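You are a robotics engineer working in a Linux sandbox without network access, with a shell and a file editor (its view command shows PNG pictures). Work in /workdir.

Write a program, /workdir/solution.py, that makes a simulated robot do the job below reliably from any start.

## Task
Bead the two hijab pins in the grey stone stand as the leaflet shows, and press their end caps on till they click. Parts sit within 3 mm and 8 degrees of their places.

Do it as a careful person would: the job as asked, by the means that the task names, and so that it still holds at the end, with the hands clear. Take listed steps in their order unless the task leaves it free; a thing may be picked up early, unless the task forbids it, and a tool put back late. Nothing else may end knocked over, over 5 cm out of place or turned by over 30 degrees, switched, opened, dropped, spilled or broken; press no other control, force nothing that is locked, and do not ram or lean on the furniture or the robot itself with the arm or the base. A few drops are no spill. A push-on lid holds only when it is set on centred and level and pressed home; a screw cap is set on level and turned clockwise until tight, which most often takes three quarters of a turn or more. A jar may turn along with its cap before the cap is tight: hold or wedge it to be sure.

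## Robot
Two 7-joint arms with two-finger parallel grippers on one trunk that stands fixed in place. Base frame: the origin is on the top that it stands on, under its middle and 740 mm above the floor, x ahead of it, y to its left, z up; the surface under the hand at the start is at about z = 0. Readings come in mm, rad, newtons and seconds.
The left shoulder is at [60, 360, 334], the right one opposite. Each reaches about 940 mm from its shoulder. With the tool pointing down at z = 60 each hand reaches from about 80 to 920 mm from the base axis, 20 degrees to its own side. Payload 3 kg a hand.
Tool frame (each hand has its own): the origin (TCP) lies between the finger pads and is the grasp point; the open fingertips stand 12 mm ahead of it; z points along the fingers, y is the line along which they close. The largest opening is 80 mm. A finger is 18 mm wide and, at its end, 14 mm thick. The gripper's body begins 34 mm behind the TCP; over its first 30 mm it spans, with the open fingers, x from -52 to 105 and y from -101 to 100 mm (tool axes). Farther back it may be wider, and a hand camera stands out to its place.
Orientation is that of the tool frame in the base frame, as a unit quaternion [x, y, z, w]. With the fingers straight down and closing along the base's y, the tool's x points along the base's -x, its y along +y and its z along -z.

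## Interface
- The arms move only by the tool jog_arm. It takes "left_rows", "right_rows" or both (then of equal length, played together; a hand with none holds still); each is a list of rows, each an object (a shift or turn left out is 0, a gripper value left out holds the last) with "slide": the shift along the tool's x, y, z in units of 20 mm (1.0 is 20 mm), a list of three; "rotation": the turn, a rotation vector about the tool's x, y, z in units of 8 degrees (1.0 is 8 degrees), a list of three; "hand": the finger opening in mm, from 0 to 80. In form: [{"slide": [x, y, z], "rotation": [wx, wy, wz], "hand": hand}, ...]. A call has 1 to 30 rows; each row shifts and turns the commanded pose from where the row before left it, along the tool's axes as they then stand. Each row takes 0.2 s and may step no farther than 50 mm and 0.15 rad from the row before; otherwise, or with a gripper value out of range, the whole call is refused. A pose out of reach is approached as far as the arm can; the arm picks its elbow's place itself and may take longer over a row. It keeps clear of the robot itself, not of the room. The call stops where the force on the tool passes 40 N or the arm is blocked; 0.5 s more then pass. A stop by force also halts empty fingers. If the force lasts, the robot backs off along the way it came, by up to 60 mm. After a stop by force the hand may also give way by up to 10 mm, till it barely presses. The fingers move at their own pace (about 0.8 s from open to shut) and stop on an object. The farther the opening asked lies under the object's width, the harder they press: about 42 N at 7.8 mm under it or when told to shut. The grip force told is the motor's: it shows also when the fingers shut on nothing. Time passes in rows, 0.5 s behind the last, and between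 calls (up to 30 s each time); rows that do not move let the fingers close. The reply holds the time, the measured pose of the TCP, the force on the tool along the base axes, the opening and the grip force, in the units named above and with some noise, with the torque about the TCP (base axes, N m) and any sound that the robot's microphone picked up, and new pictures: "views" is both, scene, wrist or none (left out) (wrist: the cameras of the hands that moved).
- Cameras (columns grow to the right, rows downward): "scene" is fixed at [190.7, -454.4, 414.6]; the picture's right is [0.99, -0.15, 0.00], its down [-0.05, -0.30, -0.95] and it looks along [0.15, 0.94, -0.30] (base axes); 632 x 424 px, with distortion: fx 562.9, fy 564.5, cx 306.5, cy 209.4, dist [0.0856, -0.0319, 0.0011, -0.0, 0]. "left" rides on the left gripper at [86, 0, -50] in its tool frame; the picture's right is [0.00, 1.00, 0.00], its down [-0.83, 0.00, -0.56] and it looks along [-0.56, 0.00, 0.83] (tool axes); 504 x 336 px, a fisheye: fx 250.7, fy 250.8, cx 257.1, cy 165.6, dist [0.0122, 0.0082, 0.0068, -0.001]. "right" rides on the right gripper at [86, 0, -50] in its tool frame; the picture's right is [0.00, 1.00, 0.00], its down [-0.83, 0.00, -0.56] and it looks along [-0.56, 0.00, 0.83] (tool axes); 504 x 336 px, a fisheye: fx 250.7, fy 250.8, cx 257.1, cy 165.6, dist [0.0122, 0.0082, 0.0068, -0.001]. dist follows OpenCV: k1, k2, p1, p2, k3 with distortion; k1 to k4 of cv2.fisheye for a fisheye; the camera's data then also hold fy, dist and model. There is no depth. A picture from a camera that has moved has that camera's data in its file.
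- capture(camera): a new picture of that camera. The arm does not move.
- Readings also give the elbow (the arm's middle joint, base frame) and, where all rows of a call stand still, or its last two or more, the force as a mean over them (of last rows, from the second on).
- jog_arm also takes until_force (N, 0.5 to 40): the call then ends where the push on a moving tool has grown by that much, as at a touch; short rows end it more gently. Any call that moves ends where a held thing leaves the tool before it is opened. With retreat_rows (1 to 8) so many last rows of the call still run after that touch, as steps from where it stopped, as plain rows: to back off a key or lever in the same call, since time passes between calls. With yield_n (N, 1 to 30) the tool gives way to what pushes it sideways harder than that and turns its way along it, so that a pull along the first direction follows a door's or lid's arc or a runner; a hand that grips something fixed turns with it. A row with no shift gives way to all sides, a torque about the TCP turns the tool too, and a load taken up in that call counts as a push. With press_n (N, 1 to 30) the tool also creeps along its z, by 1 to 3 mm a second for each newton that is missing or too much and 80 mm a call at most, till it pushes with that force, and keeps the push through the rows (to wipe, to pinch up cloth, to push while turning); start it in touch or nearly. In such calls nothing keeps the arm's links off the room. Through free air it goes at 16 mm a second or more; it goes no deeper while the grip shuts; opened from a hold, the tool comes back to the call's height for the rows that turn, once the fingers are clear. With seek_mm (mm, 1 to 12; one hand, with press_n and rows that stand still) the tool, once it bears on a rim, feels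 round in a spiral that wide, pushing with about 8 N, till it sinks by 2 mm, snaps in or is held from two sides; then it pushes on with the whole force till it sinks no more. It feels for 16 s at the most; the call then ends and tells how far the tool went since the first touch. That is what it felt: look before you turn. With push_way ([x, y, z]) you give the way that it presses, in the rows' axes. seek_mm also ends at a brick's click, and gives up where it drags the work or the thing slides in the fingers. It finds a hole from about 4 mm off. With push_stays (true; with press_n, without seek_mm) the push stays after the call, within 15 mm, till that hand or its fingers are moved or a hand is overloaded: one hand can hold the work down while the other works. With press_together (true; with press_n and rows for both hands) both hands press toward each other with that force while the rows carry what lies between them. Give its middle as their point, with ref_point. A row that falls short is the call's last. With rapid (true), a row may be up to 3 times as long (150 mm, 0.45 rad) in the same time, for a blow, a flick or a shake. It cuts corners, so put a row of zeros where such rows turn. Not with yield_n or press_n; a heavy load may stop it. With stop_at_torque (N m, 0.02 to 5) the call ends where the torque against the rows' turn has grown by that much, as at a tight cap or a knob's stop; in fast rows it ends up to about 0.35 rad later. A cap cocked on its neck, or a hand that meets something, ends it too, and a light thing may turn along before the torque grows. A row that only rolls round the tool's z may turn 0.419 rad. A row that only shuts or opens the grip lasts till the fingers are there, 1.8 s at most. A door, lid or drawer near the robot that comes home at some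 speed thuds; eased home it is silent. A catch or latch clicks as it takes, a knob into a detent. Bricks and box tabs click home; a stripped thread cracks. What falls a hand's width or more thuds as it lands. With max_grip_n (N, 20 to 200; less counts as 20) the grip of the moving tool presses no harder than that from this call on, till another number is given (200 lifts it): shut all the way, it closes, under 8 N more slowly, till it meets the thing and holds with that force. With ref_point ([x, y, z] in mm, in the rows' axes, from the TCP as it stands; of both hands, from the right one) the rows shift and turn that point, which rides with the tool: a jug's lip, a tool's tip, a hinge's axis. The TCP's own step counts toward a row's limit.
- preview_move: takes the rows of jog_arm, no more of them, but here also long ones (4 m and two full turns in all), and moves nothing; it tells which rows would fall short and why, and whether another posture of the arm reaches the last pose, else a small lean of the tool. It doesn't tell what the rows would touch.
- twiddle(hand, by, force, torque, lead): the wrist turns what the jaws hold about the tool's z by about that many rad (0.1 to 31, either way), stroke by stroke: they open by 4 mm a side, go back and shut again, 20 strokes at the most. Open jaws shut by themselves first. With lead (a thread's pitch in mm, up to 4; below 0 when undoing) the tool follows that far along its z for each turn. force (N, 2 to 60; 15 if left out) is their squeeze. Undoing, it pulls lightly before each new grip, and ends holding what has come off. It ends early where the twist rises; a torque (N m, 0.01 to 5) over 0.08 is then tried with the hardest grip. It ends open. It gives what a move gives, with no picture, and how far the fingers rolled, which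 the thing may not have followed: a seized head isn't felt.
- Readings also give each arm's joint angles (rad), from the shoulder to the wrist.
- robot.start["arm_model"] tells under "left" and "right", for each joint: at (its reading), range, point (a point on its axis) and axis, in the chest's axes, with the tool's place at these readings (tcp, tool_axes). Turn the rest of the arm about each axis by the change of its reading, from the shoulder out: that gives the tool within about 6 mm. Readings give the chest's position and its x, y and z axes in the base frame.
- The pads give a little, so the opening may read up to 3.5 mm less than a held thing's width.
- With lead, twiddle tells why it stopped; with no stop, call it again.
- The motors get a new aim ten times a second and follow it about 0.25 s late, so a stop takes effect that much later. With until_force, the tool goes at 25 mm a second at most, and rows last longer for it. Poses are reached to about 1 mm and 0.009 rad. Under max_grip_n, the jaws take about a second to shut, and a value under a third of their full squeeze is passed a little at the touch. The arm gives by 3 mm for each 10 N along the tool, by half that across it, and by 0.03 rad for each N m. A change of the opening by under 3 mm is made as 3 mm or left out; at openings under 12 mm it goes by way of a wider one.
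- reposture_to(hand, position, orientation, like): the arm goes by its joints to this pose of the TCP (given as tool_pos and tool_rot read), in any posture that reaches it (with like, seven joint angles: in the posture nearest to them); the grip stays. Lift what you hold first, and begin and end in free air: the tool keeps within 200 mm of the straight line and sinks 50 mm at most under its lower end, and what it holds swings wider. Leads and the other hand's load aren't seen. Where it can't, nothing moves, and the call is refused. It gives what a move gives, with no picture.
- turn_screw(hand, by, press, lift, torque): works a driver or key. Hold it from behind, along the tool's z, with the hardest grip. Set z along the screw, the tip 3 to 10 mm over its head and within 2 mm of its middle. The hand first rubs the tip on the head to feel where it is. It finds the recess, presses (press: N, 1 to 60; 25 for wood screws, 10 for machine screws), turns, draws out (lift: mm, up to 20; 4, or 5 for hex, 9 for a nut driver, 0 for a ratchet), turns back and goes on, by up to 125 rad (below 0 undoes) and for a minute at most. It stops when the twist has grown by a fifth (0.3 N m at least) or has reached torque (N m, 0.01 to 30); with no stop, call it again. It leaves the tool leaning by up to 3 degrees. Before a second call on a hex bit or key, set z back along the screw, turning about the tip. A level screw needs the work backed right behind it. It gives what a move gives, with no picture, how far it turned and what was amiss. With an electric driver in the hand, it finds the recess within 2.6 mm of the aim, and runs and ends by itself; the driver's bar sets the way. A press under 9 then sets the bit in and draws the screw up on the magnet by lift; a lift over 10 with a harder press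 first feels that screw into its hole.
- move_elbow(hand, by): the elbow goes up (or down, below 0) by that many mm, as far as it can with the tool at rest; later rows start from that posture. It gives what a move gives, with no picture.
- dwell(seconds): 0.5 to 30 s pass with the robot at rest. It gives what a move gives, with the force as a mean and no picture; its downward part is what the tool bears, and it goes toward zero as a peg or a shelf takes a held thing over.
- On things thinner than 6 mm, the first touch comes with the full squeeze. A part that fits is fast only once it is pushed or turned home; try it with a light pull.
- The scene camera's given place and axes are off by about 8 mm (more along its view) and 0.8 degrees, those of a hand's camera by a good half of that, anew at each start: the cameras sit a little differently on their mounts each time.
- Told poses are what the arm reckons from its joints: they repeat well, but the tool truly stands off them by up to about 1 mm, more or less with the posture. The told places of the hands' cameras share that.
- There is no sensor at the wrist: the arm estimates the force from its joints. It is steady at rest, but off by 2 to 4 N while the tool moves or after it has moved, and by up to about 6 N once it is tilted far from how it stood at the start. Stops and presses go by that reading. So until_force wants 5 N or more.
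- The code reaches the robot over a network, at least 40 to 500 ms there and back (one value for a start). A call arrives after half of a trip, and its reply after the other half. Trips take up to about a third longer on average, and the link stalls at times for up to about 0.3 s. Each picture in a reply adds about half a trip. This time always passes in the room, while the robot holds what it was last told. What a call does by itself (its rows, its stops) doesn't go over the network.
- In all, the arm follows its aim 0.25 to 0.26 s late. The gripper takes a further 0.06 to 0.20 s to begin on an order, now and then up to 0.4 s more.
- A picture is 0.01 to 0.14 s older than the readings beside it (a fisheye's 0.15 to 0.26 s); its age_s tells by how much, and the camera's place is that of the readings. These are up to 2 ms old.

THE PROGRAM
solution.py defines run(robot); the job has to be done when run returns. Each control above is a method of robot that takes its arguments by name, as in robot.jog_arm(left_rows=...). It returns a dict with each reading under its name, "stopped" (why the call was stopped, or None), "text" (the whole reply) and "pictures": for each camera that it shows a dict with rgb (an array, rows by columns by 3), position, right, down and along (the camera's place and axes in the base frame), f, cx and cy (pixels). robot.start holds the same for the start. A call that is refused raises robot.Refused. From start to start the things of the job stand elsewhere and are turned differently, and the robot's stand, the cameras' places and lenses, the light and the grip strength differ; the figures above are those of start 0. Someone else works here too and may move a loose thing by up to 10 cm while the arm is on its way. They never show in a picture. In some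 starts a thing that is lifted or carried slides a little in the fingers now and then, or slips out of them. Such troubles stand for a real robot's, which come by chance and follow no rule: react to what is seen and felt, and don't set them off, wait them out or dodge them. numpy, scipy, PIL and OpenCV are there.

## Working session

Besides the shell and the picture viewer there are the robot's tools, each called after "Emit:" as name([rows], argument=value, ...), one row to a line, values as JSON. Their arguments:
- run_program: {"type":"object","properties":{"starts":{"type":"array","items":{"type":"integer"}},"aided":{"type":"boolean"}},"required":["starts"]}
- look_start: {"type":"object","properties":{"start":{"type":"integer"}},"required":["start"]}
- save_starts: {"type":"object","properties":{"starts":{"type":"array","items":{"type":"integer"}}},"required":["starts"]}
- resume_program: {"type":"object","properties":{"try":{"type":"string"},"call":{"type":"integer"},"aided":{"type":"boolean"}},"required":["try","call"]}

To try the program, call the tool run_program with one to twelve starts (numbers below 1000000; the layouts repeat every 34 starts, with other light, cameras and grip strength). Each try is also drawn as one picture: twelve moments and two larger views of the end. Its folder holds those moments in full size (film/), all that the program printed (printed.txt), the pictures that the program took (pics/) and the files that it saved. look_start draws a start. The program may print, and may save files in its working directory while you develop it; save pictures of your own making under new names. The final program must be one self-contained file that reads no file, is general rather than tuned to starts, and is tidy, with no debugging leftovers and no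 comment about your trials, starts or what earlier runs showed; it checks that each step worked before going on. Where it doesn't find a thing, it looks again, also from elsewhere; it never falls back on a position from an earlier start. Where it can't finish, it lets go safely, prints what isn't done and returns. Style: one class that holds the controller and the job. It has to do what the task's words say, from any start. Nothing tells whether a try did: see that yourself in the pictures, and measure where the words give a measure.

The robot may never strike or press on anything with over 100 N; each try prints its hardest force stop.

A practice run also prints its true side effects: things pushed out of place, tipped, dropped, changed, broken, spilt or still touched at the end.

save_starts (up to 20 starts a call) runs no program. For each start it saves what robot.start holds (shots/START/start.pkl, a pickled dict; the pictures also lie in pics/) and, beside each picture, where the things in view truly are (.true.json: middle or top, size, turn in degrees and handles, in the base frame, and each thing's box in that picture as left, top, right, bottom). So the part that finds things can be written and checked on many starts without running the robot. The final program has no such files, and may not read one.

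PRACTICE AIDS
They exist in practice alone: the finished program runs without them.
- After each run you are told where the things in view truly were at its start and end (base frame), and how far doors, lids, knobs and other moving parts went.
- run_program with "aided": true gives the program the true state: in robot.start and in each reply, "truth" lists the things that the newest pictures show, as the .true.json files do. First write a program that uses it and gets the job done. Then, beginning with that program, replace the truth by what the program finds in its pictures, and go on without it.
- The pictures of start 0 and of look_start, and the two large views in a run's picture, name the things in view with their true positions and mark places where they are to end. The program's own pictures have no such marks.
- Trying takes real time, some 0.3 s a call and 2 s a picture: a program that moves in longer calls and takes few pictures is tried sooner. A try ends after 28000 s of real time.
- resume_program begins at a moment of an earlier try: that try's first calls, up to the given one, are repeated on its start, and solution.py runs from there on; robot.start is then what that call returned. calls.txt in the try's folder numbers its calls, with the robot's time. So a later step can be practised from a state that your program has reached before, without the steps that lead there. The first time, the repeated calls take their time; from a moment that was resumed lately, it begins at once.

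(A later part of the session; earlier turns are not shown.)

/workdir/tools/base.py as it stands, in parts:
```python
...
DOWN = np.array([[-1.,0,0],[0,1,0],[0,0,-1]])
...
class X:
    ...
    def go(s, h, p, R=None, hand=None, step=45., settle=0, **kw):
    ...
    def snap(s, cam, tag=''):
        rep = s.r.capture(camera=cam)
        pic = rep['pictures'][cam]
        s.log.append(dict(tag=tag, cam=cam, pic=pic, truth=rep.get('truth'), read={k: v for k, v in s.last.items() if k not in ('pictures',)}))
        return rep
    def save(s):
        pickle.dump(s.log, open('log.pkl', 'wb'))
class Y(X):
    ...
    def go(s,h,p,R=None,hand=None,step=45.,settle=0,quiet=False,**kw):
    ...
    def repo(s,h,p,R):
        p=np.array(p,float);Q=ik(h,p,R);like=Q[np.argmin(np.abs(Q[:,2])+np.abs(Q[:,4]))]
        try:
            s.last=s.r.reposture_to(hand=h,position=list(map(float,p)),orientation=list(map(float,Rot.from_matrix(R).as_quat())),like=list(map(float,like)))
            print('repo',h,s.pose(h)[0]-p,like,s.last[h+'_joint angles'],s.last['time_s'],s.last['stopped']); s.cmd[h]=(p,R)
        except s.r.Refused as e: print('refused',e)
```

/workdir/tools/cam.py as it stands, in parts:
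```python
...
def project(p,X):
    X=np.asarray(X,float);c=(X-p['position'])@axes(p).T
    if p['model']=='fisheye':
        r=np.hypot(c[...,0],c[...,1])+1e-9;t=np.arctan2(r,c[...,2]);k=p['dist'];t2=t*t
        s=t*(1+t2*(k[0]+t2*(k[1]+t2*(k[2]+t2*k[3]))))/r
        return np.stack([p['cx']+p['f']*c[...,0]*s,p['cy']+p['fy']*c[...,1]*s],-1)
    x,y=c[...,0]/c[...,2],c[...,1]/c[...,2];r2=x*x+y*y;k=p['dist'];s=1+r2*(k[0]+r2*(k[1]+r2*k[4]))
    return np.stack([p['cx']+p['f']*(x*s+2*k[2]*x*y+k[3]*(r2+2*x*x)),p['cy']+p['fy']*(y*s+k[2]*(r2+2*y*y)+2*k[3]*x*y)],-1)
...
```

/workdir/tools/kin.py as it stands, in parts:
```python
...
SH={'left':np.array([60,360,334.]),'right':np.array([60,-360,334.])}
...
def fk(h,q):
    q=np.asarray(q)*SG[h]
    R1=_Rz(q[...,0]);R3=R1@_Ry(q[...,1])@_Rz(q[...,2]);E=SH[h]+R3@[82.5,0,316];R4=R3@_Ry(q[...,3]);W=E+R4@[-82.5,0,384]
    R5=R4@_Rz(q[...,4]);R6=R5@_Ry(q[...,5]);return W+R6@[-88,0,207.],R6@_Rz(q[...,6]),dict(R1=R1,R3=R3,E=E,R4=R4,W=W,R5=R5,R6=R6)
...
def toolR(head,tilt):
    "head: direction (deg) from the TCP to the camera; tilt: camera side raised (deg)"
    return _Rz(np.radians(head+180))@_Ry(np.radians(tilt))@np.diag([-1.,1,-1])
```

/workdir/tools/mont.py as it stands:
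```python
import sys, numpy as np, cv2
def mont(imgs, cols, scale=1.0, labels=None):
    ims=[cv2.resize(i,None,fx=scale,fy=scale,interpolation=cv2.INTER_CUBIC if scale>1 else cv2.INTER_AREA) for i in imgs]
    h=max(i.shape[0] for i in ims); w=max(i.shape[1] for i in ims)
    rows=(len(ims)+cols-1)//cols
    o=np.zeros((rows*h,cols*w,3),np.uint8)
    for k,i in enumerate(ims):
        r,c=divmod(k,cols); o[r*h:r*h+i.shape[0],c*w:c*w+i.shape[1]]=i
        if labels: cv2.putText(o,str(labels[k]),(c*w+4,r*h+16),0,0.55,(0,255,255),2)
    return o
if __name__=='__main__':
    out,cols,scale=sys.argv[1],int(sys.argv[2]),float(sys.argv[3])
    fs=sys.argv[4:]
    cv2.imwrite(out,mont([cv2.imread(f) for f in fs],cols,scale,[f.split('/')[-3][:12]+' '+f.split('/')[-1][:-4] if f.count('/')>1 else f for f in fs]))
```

View /workdir/out/m1.png

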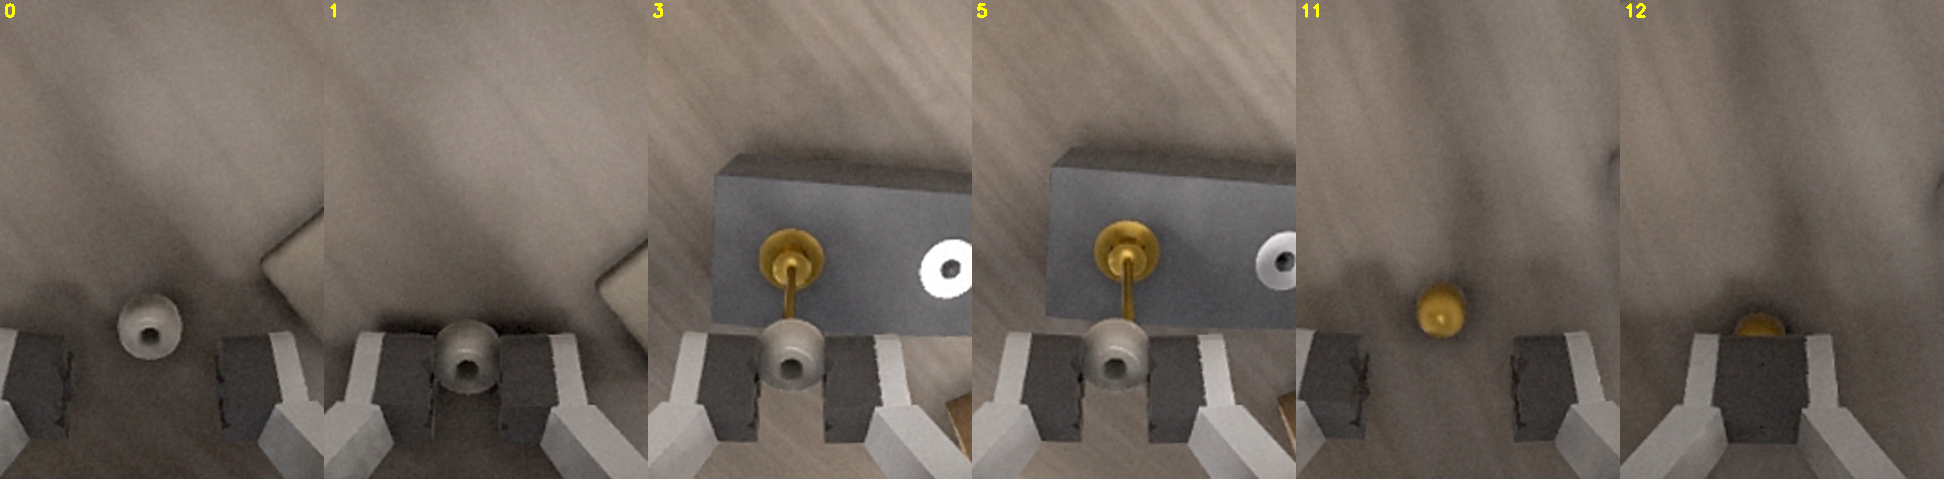

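```bash
cd /workdir; cat > tools/e5.py <<'E'
def campose(c, target):
    a=np.array(target,float)-c; a/=np.linalg.norm(a)
    r=np.cross(a,(0,0,1)); r/=np.linalg.norm(r); d=np.cross(a,r)
    r,d=-r,-d
    C=np.array([[0,1,0],[-.828,0,-.561],[-.561,0,.828]]).T
    R=np.c_[r,d,a]@C.T
    return np.array(c)-R@[86,0,-50], R
def run(robot):
    x = Y(robot); J=[]
    def rec(h,kind): J.append((h,kind,x.cmd[h],x.last[h+'_joint angles']))
    rec('left','s');rec('right','s')
    x.go('right',[330,-130,330],DOWN);rec('right','j')
    for p,hd,t in [((300,390,260),190,30),((480,380,260),215,30),((470,220,260),150,30),((300,220,260),160,30),((420,100,260),175,30),((200,120,260),110,30),((400,300,160),200,20)]:
        x.go('left',p,toolR(hd,t));rec('left','j')
    for p,hd,t in [((400,300,160),170,20),((420,280,160),170,20),((300,330,130),170,35),((300,330,140),170,35),((300,390,450),190,30)]:
        x.repo('left',p,toolR(hd,t));rec('left','r')
    x.snap('scene')
    for c,t in [((300,100,160),(60,360,60)),((120,60,170),(60,360,100)),((300,0,300),(-60,0,200)),((280,30,450),(250,380,550))]:
        p,R=campose(np.array(c,float),t); x.repo('right',p,R); x.snap('right')
    x.repo('right',[300,200,200],toolR(70,25));rec('right','r'); x.snap('scene');x.snap('left')
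    for p,hd,t in [((420,150,260),55,30),((300,0,260),100,30),((200,200,200),30,30),((330,330,150),80,20)]:
        x.go('right',p,toolR(hd,t));rec('right','j')
    x.log.append(J)
    x.save()
E
cat tools/base.py tools/kin.py tools/e5.py > solution.py
```

```text
(no output)
```

Emit:
run_program(starts=[14], aided=true)

```text
start 14: the program ran to its end; ended at 68 s after 29 calls; force stops 0; side effects: none; picture: runs/008_start14/film.png
truly, at the start (base frame, mm): pin stand middle [286.0, 320.0, 26.0], turned 51.0 degrees; hijab pin middle [327.0, 175.0, 55.0], turned -82.0 degrees; bead middle [560.0, 452.0, 5.0], turned 86.0 degrees; bead middle [555.0, 129.0, 10.0], turned -95.0 degrees; bead middle [396.0, 426.0, 5.0], turned 12.0 degrees; bead middle [379.0, 274.0, 5.0], turned -72.0 degrees; hijab pin middle [375.0, 182.0, 50.0], turned -82.0 degrees; bead middle [370.0, 391.0, 5.0], turned -98.0 degrees; bead middle [349.0, 104.0, 5.0], turned 48.0 degrees; bead middle [400.0, 328.0, 5.0], turned 131.0 degrees; end cap middle [160.0, 386.0, 7.0], turned 7.0 degrees; end cap middle [412.0, 377.0, 7.0], turned -83.0 degrees; rolled hijab middle [437.0, 0.0, 46.0], turned -115.0 degrees; leaflet middle [700.0, 320.0, 133.0], turned -89.0 degrees; bead board middle [502.0, 219.0, 3.0], turned -92.0 degrees; rolled hijab middle [437.0, -80.0, 46.0], turned 44.0 degrees
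truly, at the end (base frame, mm): pin stand middle [286.0, 320.0, 26.0], turned 51.0 degrees; hijab pin middle [327.0, 175.0, 55.0], turned -82.0 degrees; bead middle [560.0, 452.0, 5.0], turned 86.0 degrees; bead middle [555.0, 129.0, 10.0], turned -95.0 degrees; bead middle [396.0, 426.0, 5.0], turned 12.0 degrees; bead middle [379.0, 274.0, 5.0], turned -72.0 degrees; hijab pin middle [375.0, 182.0, 50.0], turned -82.0 degrees; bead middle [370.0, 391.0, 5.0], turned -98.0 degrees; bead middle [349.0, 104.0, 5.0], turned 48.0 degrees; bead middle [400.0, 328.0, 5.0], turned 131.0 degrees; end cap middle [160.0, 386.0, 7.0], turned 7.0 degrees; end cap middle [412.0, 377.0, 7.0], turned -83.0 degrees; wooden block middle [351.0, 179.0, 25.0], turned 8.0 degrees; bead board middle [502.0, 219.0, 3.0], turned -92.0 degrees; rolled hijab middle [357.0, 0.0, 46.0], turned 178.0 degrees; rolled hijab middle [277.0, 0.0, 46.0], turned 111.0 degrees
0.8  0.7] rot [ 0.23  0.18 -0.27] F [0.6, -0.3, -1.2] gap 80.0 0.1 t 7.4
go l [470. 220. 260.] err [-1.   0.1 -0.9] rot [-0.16  0.16  0.17] F [-0.4, -0.6, -0.9] gap 80.0 0.1 t 10.9
go l [300. 220. 260.] err [-0.4  0.3 -0.3] rot [ 0.12 -0.11  0.04] F [-1.2, -2.0, -1.5] gap 80.0 0.0 t 12.7
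go l [420. 100. 260.] err [ 0.   0.3 -0.9] rot [ 0.31  0.14 -0.06] F [0.4, -1.5, 0.7] gap 80.0 0.1 t 14.6
go l [200. 120. 260.] err [-0.1 -0.4 -0.1] rot [0.3  0.07 0.07] F [-1.3, -1.0, -1.7] gap 80.0 0.1 t 18.1
go l [400. 300. 160.] err [0.1 0.7 0. ] rot [0.02 0.11 0.1 ] F [-0.2, -1.1, -0.6] gap 80.0 0.0 t 21.4
repo left [ 0.1 -0.3  0.4] [ 0.26 -0.1  -0.08  2.65 -0.01  0.94  0.01] [0.229, -0.103, -0.056, 2.649, -0.003, 0.942, 0.003] 22.9 None
repo left [0.  0.3 0.4] [-0.26 -0.04  0.47  2.57  0.04  0.96  0.01] [-0.173, -0.044, 0.386, 2.573, 0.038, 0.958, 0.01] 25.1 None
repo left [-0.2 -0.6 -0.1] [-0.05 -0.12  0.19  2.8   0.    1.07 -0.04] [-0.068, -0.129, 0.215, 2.806, 0.009, 1.065, -0.045] 26.6 None
repo left [ 0.2 -0.5  0.2] [-0.01 -0.15  0.15  2.8   0.    1.1  -0.04] [-0.065, -0.157, 0.213, 2.8, 0.01, 1.103, -0.045] 27.8 None
repo left [-0.2 -0.2  0.4] [-0.1  -0.64 -0.03  2.33  0.01  1.97  0.06] [-0.103, -0.642, -0.028, 2.33, 0.012, 1.974, 0.058] 30.1 None
repo right [0.97 0.79 0.75] [ 1.05  0.23  0.1   2.27  1.14  0.68 -2.11] [0.997, 0.234, 0.152, 2.267, 1.122, 0.682, -2.096] 35.5 None
repo right [0.33 0.17 0.82] [ 1.19  0.2   0.06  2.63 -0.76 -0.49  0.3 ] [1.134, 0.197, 0.124, 2.639, -0.737, -0.485, 0.269] 40.5 None
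repo right [ 0.13  0.3  -0.49] [ 1.   -0.22 -0.07  2.38  0.54  1.47 -2.4 ] [1.035, -0.222, -0.105, 2.379, 0.532, 1.464, -2.389] 46.6 None
repo right [-0.05  0.37  0.65] [ 2.1  -0.86 -0.91  2.61 -0.02 -0.01 -0.67] [2.105, -0.864, -0.909, 2.604, -0.007, -0.009, -0.672] 50.6 None
repo right [ 0.5 -0.1  0.1] [ 1.12  0.25  0.05  2.29  0.07  0.17 -3.26] [1.087, 0.246, 0.079, 2.292, 0.033, 0.171, -3.238] 55.7 None
go r [420. 150. 260.] err [-0.1  0.3  0.2] rot [-0.07  0.32 -0.11] F [1.2, 0.4, 1.2] gap 80.0 0.1 t 58.6
go r [300.   0. 260.] err [ 0.1 -0.4  0.5] rot [ 0.11 -0.1  -0.2 ] F [0.8, 2.3, 0.4] gap 80.0 0.1 t 63.2
go r [200. 200. 200.] err [ 2.3 -5.   1.8] rot [-0.18 -0.03  1.19] F [0.6, -0.5, 0.9] gap 80.0 0.2 t 65.9 right hand out of reach, approached as far as the arm can: row 9 (row 9: the arm would meet the other arm; short by 5.0 mm and 0.035 rad)
go r [330. 330. 150.] err [-1.3  1.7  0.4] rot [-0.04  0.17  0.64] F [0.5, 1.3, 0.8] gap 80.0 0.0 t 68.3
```

```bash
cd /workdir; cat > tools/links.py <<'E'
import numpy as np
from kin import *
def chain(a,b,n): return np.linspace(a,b,n)
LINKS=dict(
 base=np.r_[chain([0,0,-334,76],[0,0,-190,58],7),chain([0,0,-150,57],[0,0,-40,57],4),chain([-50,0,-300,80],[-80,0,-300,70],2)],
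 R1=np.r_[chain([0,-72,0,57],[0,72,0,57],5),[[0,-35,-60,57]]],
 R3=np.r_[chain([0,0,80,60],[0,0,230,58],5),[[40,25,275,58]],chain([82.5,-55,316,56],[82.5,55,316,56],4)],
 R4=np.r_[[[-40,-25,45,58]],chain([-82.5,0,100,58],[-82.5,0,170,58],3)],
 R5=np.r_[chain([0,35,-175,45],[0,78,-110,32],3),[[0,88,-65,32],[0,88,-30,38]],chain([0,-5,0,48],[0,82,0,48],4)],
 R6=np.r_[[[-45,0,0,46]],chain([-88,0,-40,44],[-88,0,65,46],4)])
def spheres(h,q):
    p,R,f=fk(h,q);out=[]
    for k,o in(('base',SH[h]),('R1',SH[h]),('R3',SH[h]),('R4',f['E']),('R5',f['W']),('R6',f['W'])):
        M=f.get(k,np.eye(3));L=LINKS[k];out.append(np.c_[o+L[:,:3]@M.T,L[:,3]])
    return np.concatenate(out)
E
python3 - <<'E'
import pickle,cv2,sys,numpy as np
sys.path.insert(0,'tools')
from mont import mont
from cam import *
from links import *
L=pickle.load(open('runs/008_start14/log.pkl','rb'))
ims=[]
for l in [L[i] for i in (1,2,3,4,5,6)]:
    p=l['pic'];s=1.3 if l['cam']!='scene' else 1.03
    im=cv2.resize((255*(p['rgb'][:,:,::-1]/255.)**.75).astype(np.uint8),None,fx=s,fy=s)
    m=np.zeros(im.shape[:2],np.uint8)
    for h in('left','right'):
        if h==l['cam']: continue
        for c in spheres(h,l['read'][h+'_joint angles']):
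            d=c[:3]-p['position'];D=np.linalg.norm(d)
            if d@p['along']<D*(.2 if l['cam']!='scene' else .75):continue
            u=np.cross(d,[.1,.2,1]);u/=np.linalg.norm(u);v=np.cross(d/D,u);a=np.linspace(0,6.28,30)[:,None]
            k=c[3]/D
            pts=project(p,c[:3]-d*k*k+c[3]*np.sqrt(1-k*k)*(np.cos(a)*u+np.sin(a)*v))*s
            cv2.fillPoly(m,[pts.astype(np.int32)],255)
    cv2.drawContours(im,cv2.findContours(m,cv2.RETR_LIST,cv2.CHAIN_APPROX_NONE)[0],-1,(0,255,0),1)
    ims.append(im)
cv2.imwrite('out/m1.png',mont(ims,3,1))
# jog model
from scipy.spatial.transform import Rotation as Rot
np.set_printoptions(precision=2,suppress=True,linewidth=150)
def jac(h,q):
    p,R,_=fk(h,q);P,RR,_=fk(h,q+1e-5*np.eye(7))
    return np.r_[(P-p).T/1e-5/1000,Rot.from_matrix(RR@R.T).as_rotvec().T/1e-5]
prev={}
for h,kind,cmd,q in L[-1]:
    q=np.array(q)
    if kind=='j':
        c0,qq=prev[h];qq=qq.copy();rv=Rot.from_matrix(cmd[1]@c0[1].T).as_rotvec()
        for t in np.linspace(0,1,60):
            p,R,_=fk(h,qq);e=np.r_[(c0[0]+(cmd[0]-c0[0])*t-p)/1000,Rot.from_matrix(Rot.from_rotvec(rv*t).as_matrix()@c0[1]@R.T).as_rotvec()]
            qq+=np.linalg.pinv(jac(h,qq))@e
        print(h,'real',q,'model',qq)
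    prev[h]=(cmd,q)
E
```

```text
right real [ 0.62 -0.6   0.08  2.65  0.05  1.09  0.66] model [ 0.64 -0.61  0.06  2.66  0.04  1.09  0.67]
left real [ 0.   -0.53 -0.14  2.74 -0.03  1.45  0.08] model [ 0.   -0.53 -0.14  2.74 -0.03  1.45  0.09]
left real [-0.   -0.01 -0.14  2.24  0.22  1.4   0.37] model [ 0.   -0.01 -0.15  2.24  0.23  1.39  0.37]
left real [ 0.25  0.06  0.12  2.15 -0.08  1.45 -0.12] model [ 0.25  0.06  0.11  2.15 -0.08  1.45 -0.12]
left real [ 0.31 -0.41  0.17  2.65  0.12  1.43  0.05] model [ 0.31 -0.41  0.16  2.64  0.12  1.43  0.05]
left real [0.31 0.06 0.22 2.15 0.21 1.41 0.37] model [0.32 0.06 0.22 2.15 0.21 1.41 0.37]
left real [ 0.64 -0.44  0.45  2.64  0.07  1.42 -0.26] model [ 0.64 -0.45  0.44  2.65  0.07  1.42 -0.26]
left real [ 0.06 -0.12  0.05  2.67  0.2   0.91  0.31] model [ 0.06 -0.12  0.05  2.67  0.2   0.91  0.31]
right real [ 0.96  0.16 -0.    2.27  0.02  0.19 -3.16] model [ 1.    0.16 -0.04  2.27  0.03  0.19 -3.17]
right real [-1.02  1.18  1.77  2.69 -1.17  0.78 -3.25] model [ 0.89 -0.35  0.05  2.73  0.84  0.53 -4.64]
right real [ 0.12  0.6   1.33  2.24 -1.44  0.93 -1.33] model [ 0.12  0.6   1.33  2.24 -1.44  0.93 -1.33]
right real [ 0.31  1.17  1.17  1.59 -1.29  0.87 -2.74] model [ 0.3   1.17  1.17  1.6  -1.3   0.87 -2.72]
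```

View /workdir/out/m1.png

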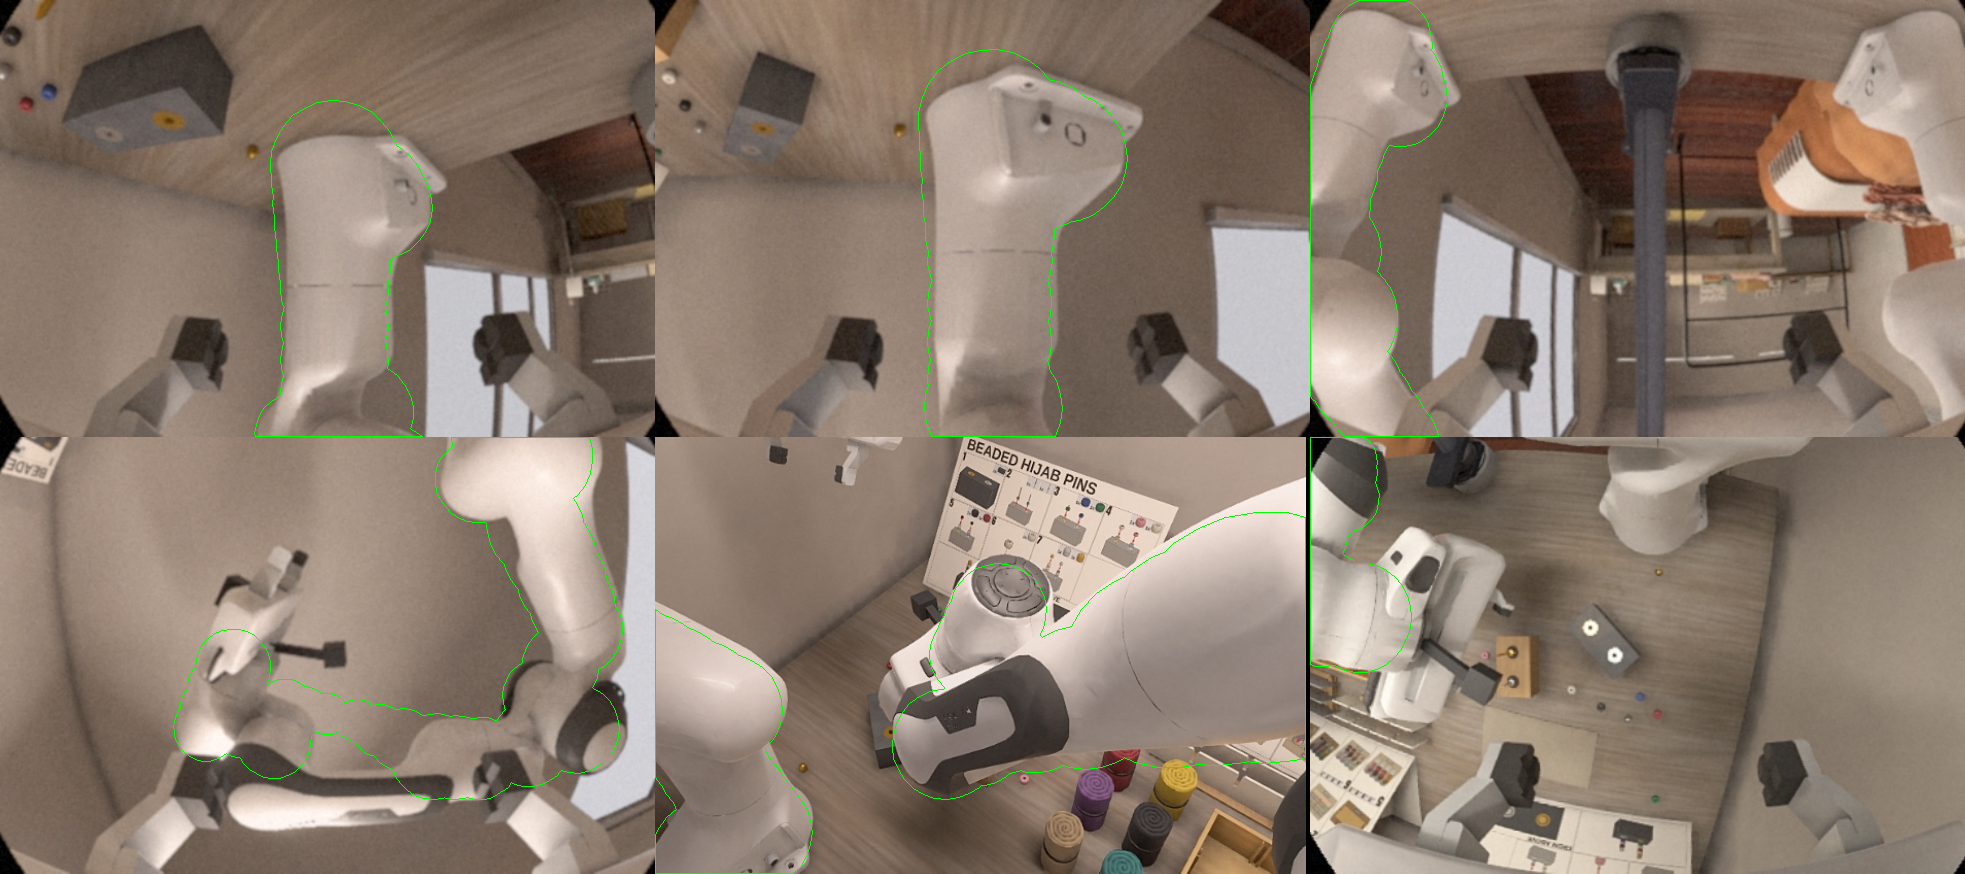

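```bash
cd /workdir; cat > tools/e6.py <<'E'
def run(robot):
    x = Y(robot)
    for c in ('left','right','scene'): x.log.append(dict(tag='start',cam=c,pic=robot.start['pictures'][c],truth=robot.start.get('truth'),read={k:v for k,v in robot.start.items() if k!='pictures'}))
    def view(h,p,hd,t=30,repo=False):
        if repo: x.repo(h,p,toolR(hd,t))
        else: x.go(h,p,toolR(hd,t),settle=1,quiet=True)
        if 'reach' in x.last['text'] or x.last['stopped']: print(x.last['text'])
        x.snap(h)
    x.go('right',[330,-170,360],toolR(215,25),quiet=True)
    for p,hd in [((290,400,240),195),((440,410,230),215),((550,370,240),165),((540,170,240),190),((390,190,230),135),((230,170,230),150)]:
        view('left',p,hd)
    x.repo('left',[330,385,520],toolR(185,20))
    for p,hd in [((300,40,230),215),((470,30,230),265),((450,220,230),200),((260,230,230),255)]:
        view('right',p,hd)
    x.save()
E
cat tools/base.py tools/kin.py tools/e6.py > solution.py
```

```text
(no output)
```

Emit:
run_program(starts=[1,33], aided=true)

```text
start 1: the program ran to its end; ended at 30 s after 22 calls; force stops 0; side effects: none; picture: runs/009_start1/film.png
truly, at the start (base frame, mm): pin stand middle [269.0, 246.0, 26.0], turned -44.0 degrees; hijab pin middle [260.0, 94.0, 55.0], turned -106.0 degrees; bead middle [476.0, 132.0, 10.0], turned 148.0 degrees; bead middle [410.0, 35.0, 5.0], turned -61.0 degrees; bead middle [517.0, 171.0, 5.0], turned -91.0 degrees; bead middle [351.0, 354.0, 5.0], turned -161.0 degrees; hijab pin middle [307.0, 81.0, 50.0], turned -106.0 degrees; bead middle [387.0, 206.0, 10.0], turned 41.0 degrees; bead middle [475.0, 386.0, 5.0], turned -154.0 degrees; bead middle [467.0, 30.0, 5.0], turned -5.0 degrees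; end cap middle [341.0, 436.0, 7.0], turned -93.0 degrees; end cap middle [400.0, 451.0, 7.0], turned 136.0 degrees; leaflet middle [639.0, 299.0, 133.0], turned -90.0 degrees; long divider middle [494.0, -195.0, 35.0], turned -90.0 degrees; rolled hijab middle [387.0, -50.0, 46.0], turned -115.0 degrees; long divider middle [459.0, -195.0, 35.0], turned -90.0 degrees
truly, at the end (base frame, mm): pin stand middle [269.0, 246.0, 26.0], turned -44.0 degrees; hijab pin middle [260.0, 94.0, 55.0], turned -106.0 degrees; bead middle [476.0, 132.0, 10.0], turned 148.0 degrees; bead middle [410.0, 35.0, 5.0], turned -61.0 degrees; bead middle [517.0, 171.0, 5.0], turned -91.0 degrees; bead middle [351.0, 354.0, 5.0], turned -161.0 degrees; hijab pin middle [307.0, 81.0, 50.0], turned -106.0 degrees; bead middle [387.0, 206.0, 10.0], turned 41.0 degrees; bead middle [475.0, 386.0, 5.0], turned -154.0 degrees; bead middle [467.0, 30.0, 5.0], turned -5.0 degrees; end cap middle [341.0, 436.0, 7.0], turned -93.0 degrees; end cap middle [400.0, 451.0, 7.0], turned 136.0 degrees; wooden block middle [283.0, 87.0, 25.0], turned -16.0 degrees; bead board middle [437.0, 240.0, 3.0], turned -90.0 degrees; rolled hijab middle [227.0, -50.0, 46.0], turned 111.0 degrees; rolled hijab middle [307.0, -50.0, 46.0], turned 178.0 degrees
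repo left [ 0.3  0.6 -0.3] [-0.06 -0.63 -0.02  2.14 -0.01  1.98  0.01] [-0.065, -0.63, -0.021, 2.138, -0.003, 1.977, 0.01] 18.1 None

start 33: the program ran to its end; ended at 33 s after 22 calls; force stops 0; side effects: none; picture: runs/009_start33/film.png
truly, at the start (base frame, mm): pin stand middle [208.0, 270.0, 26.0], turned 22.0 degrees; hijab pin middle [233.0, 125.0, 55.0], turned -71.0 degrees; bead middle [323.0, 17.0, 5.0], turned 170.0 degrees; bead middle [320.0, 496.0, 5.0], turned 17.0 degrees; bead middle [508.0, 206.0, 5.0], turned 128.0 degrees; bead middle [432.0, 118.0, 7.0], turned 9.0 degrees; hijab pin middle [278.0, 140.0, 50.0], turned -71.0 degrees; bead middle [331.0, 326.0, 5.0], turned 144.0 degrees; bead middle [348.0, 64.0, 5.0], turned 120.0 degrees; bead middle [360.0, 412.0, 5.0], turned -20.0 degrees; end cap middle [236.0, 408.0, 7.0], turned -25.0 degrees; end cap middle [236.0, 345.0, 7.0], turned 54.0 degrees; leaflet middle [642.0, 298.0, 133.0], turned -91.0 degrees; rolled hijab middle [387.0, -50.0, 46.0], turned -115.0 degrees; bead board middle [437.0, 240.0, 3.0], turned -90.0 degrees; rolled hijab middle [387.0, -130.0, 46.0], turned 44.0 degrees
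truly, at the end (base frame, mm): pin stand middle [208.0, 270.0, 26.0], turned 22.0 degrees; hijab pin middle [233.0, 125.0, 55.0], turned -71.0 degrees; bead middle [323.0, 17.0, 5.0], turned 170.0 degrees; bead middle [320.0, 496.0, 5.0], turned 17.0 degrees; bead middle [508.0, 206.0, 5.0], turned 128.0 degrees; bead middle [432.0, 118.0, 7.0], turned 9.0 degrees; hijab pin middle [278.0, 140.0, 50.0], turned -71.0 degrees; bead middle [331.0, 326.0, 5.0], turned 144.0 degrees; bead middle [348.0, 64.0, 5.0], turned 120.0 degrees; bead middle [360.0, 412.0, 5.0], turned -20.0 degrees; end cap middle [236.0, 408.0, 7.0], turned -25.0 degrees; end cap middle [236.0, 345.0, 7.0], turned 54.0 degrees; wooden block middle [255.0, 132.0, 25.0], turned 19.0 degrees; bead board middle [437.0, 240.0, 3.0], turned -90.0 degrees; rolled hijab middle [227.0, -50.0, 46.0], turned 111.0 degrees; rolled hijab middle [307.0, -50.0, 46.0], turned 178.0 degrees
repo left [-0.3  0.3 -0.4] [-0.06 -0.63 -0.02  2.14 -0.01  1.98  0.01] [-0.063, -0.63, -0.023, 2.138, -0.005, 1.979, 0.01] 20.6 None
```

```bash
cd /workdir; python3 - <<'E'
import pickle,cv2,sys,numpy as np
sys.path.insert(0,'tools')
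from mont import mont
L=pickle.load(open('runs/009_start33/log.pkl','rb'))
cv2.imwrite('out/m1.png',mont([l['pic']['rgb'][:,:,::-1] for l in L if l['cam']!='scene'],4,.95))
E
```

```text
(no output)
```

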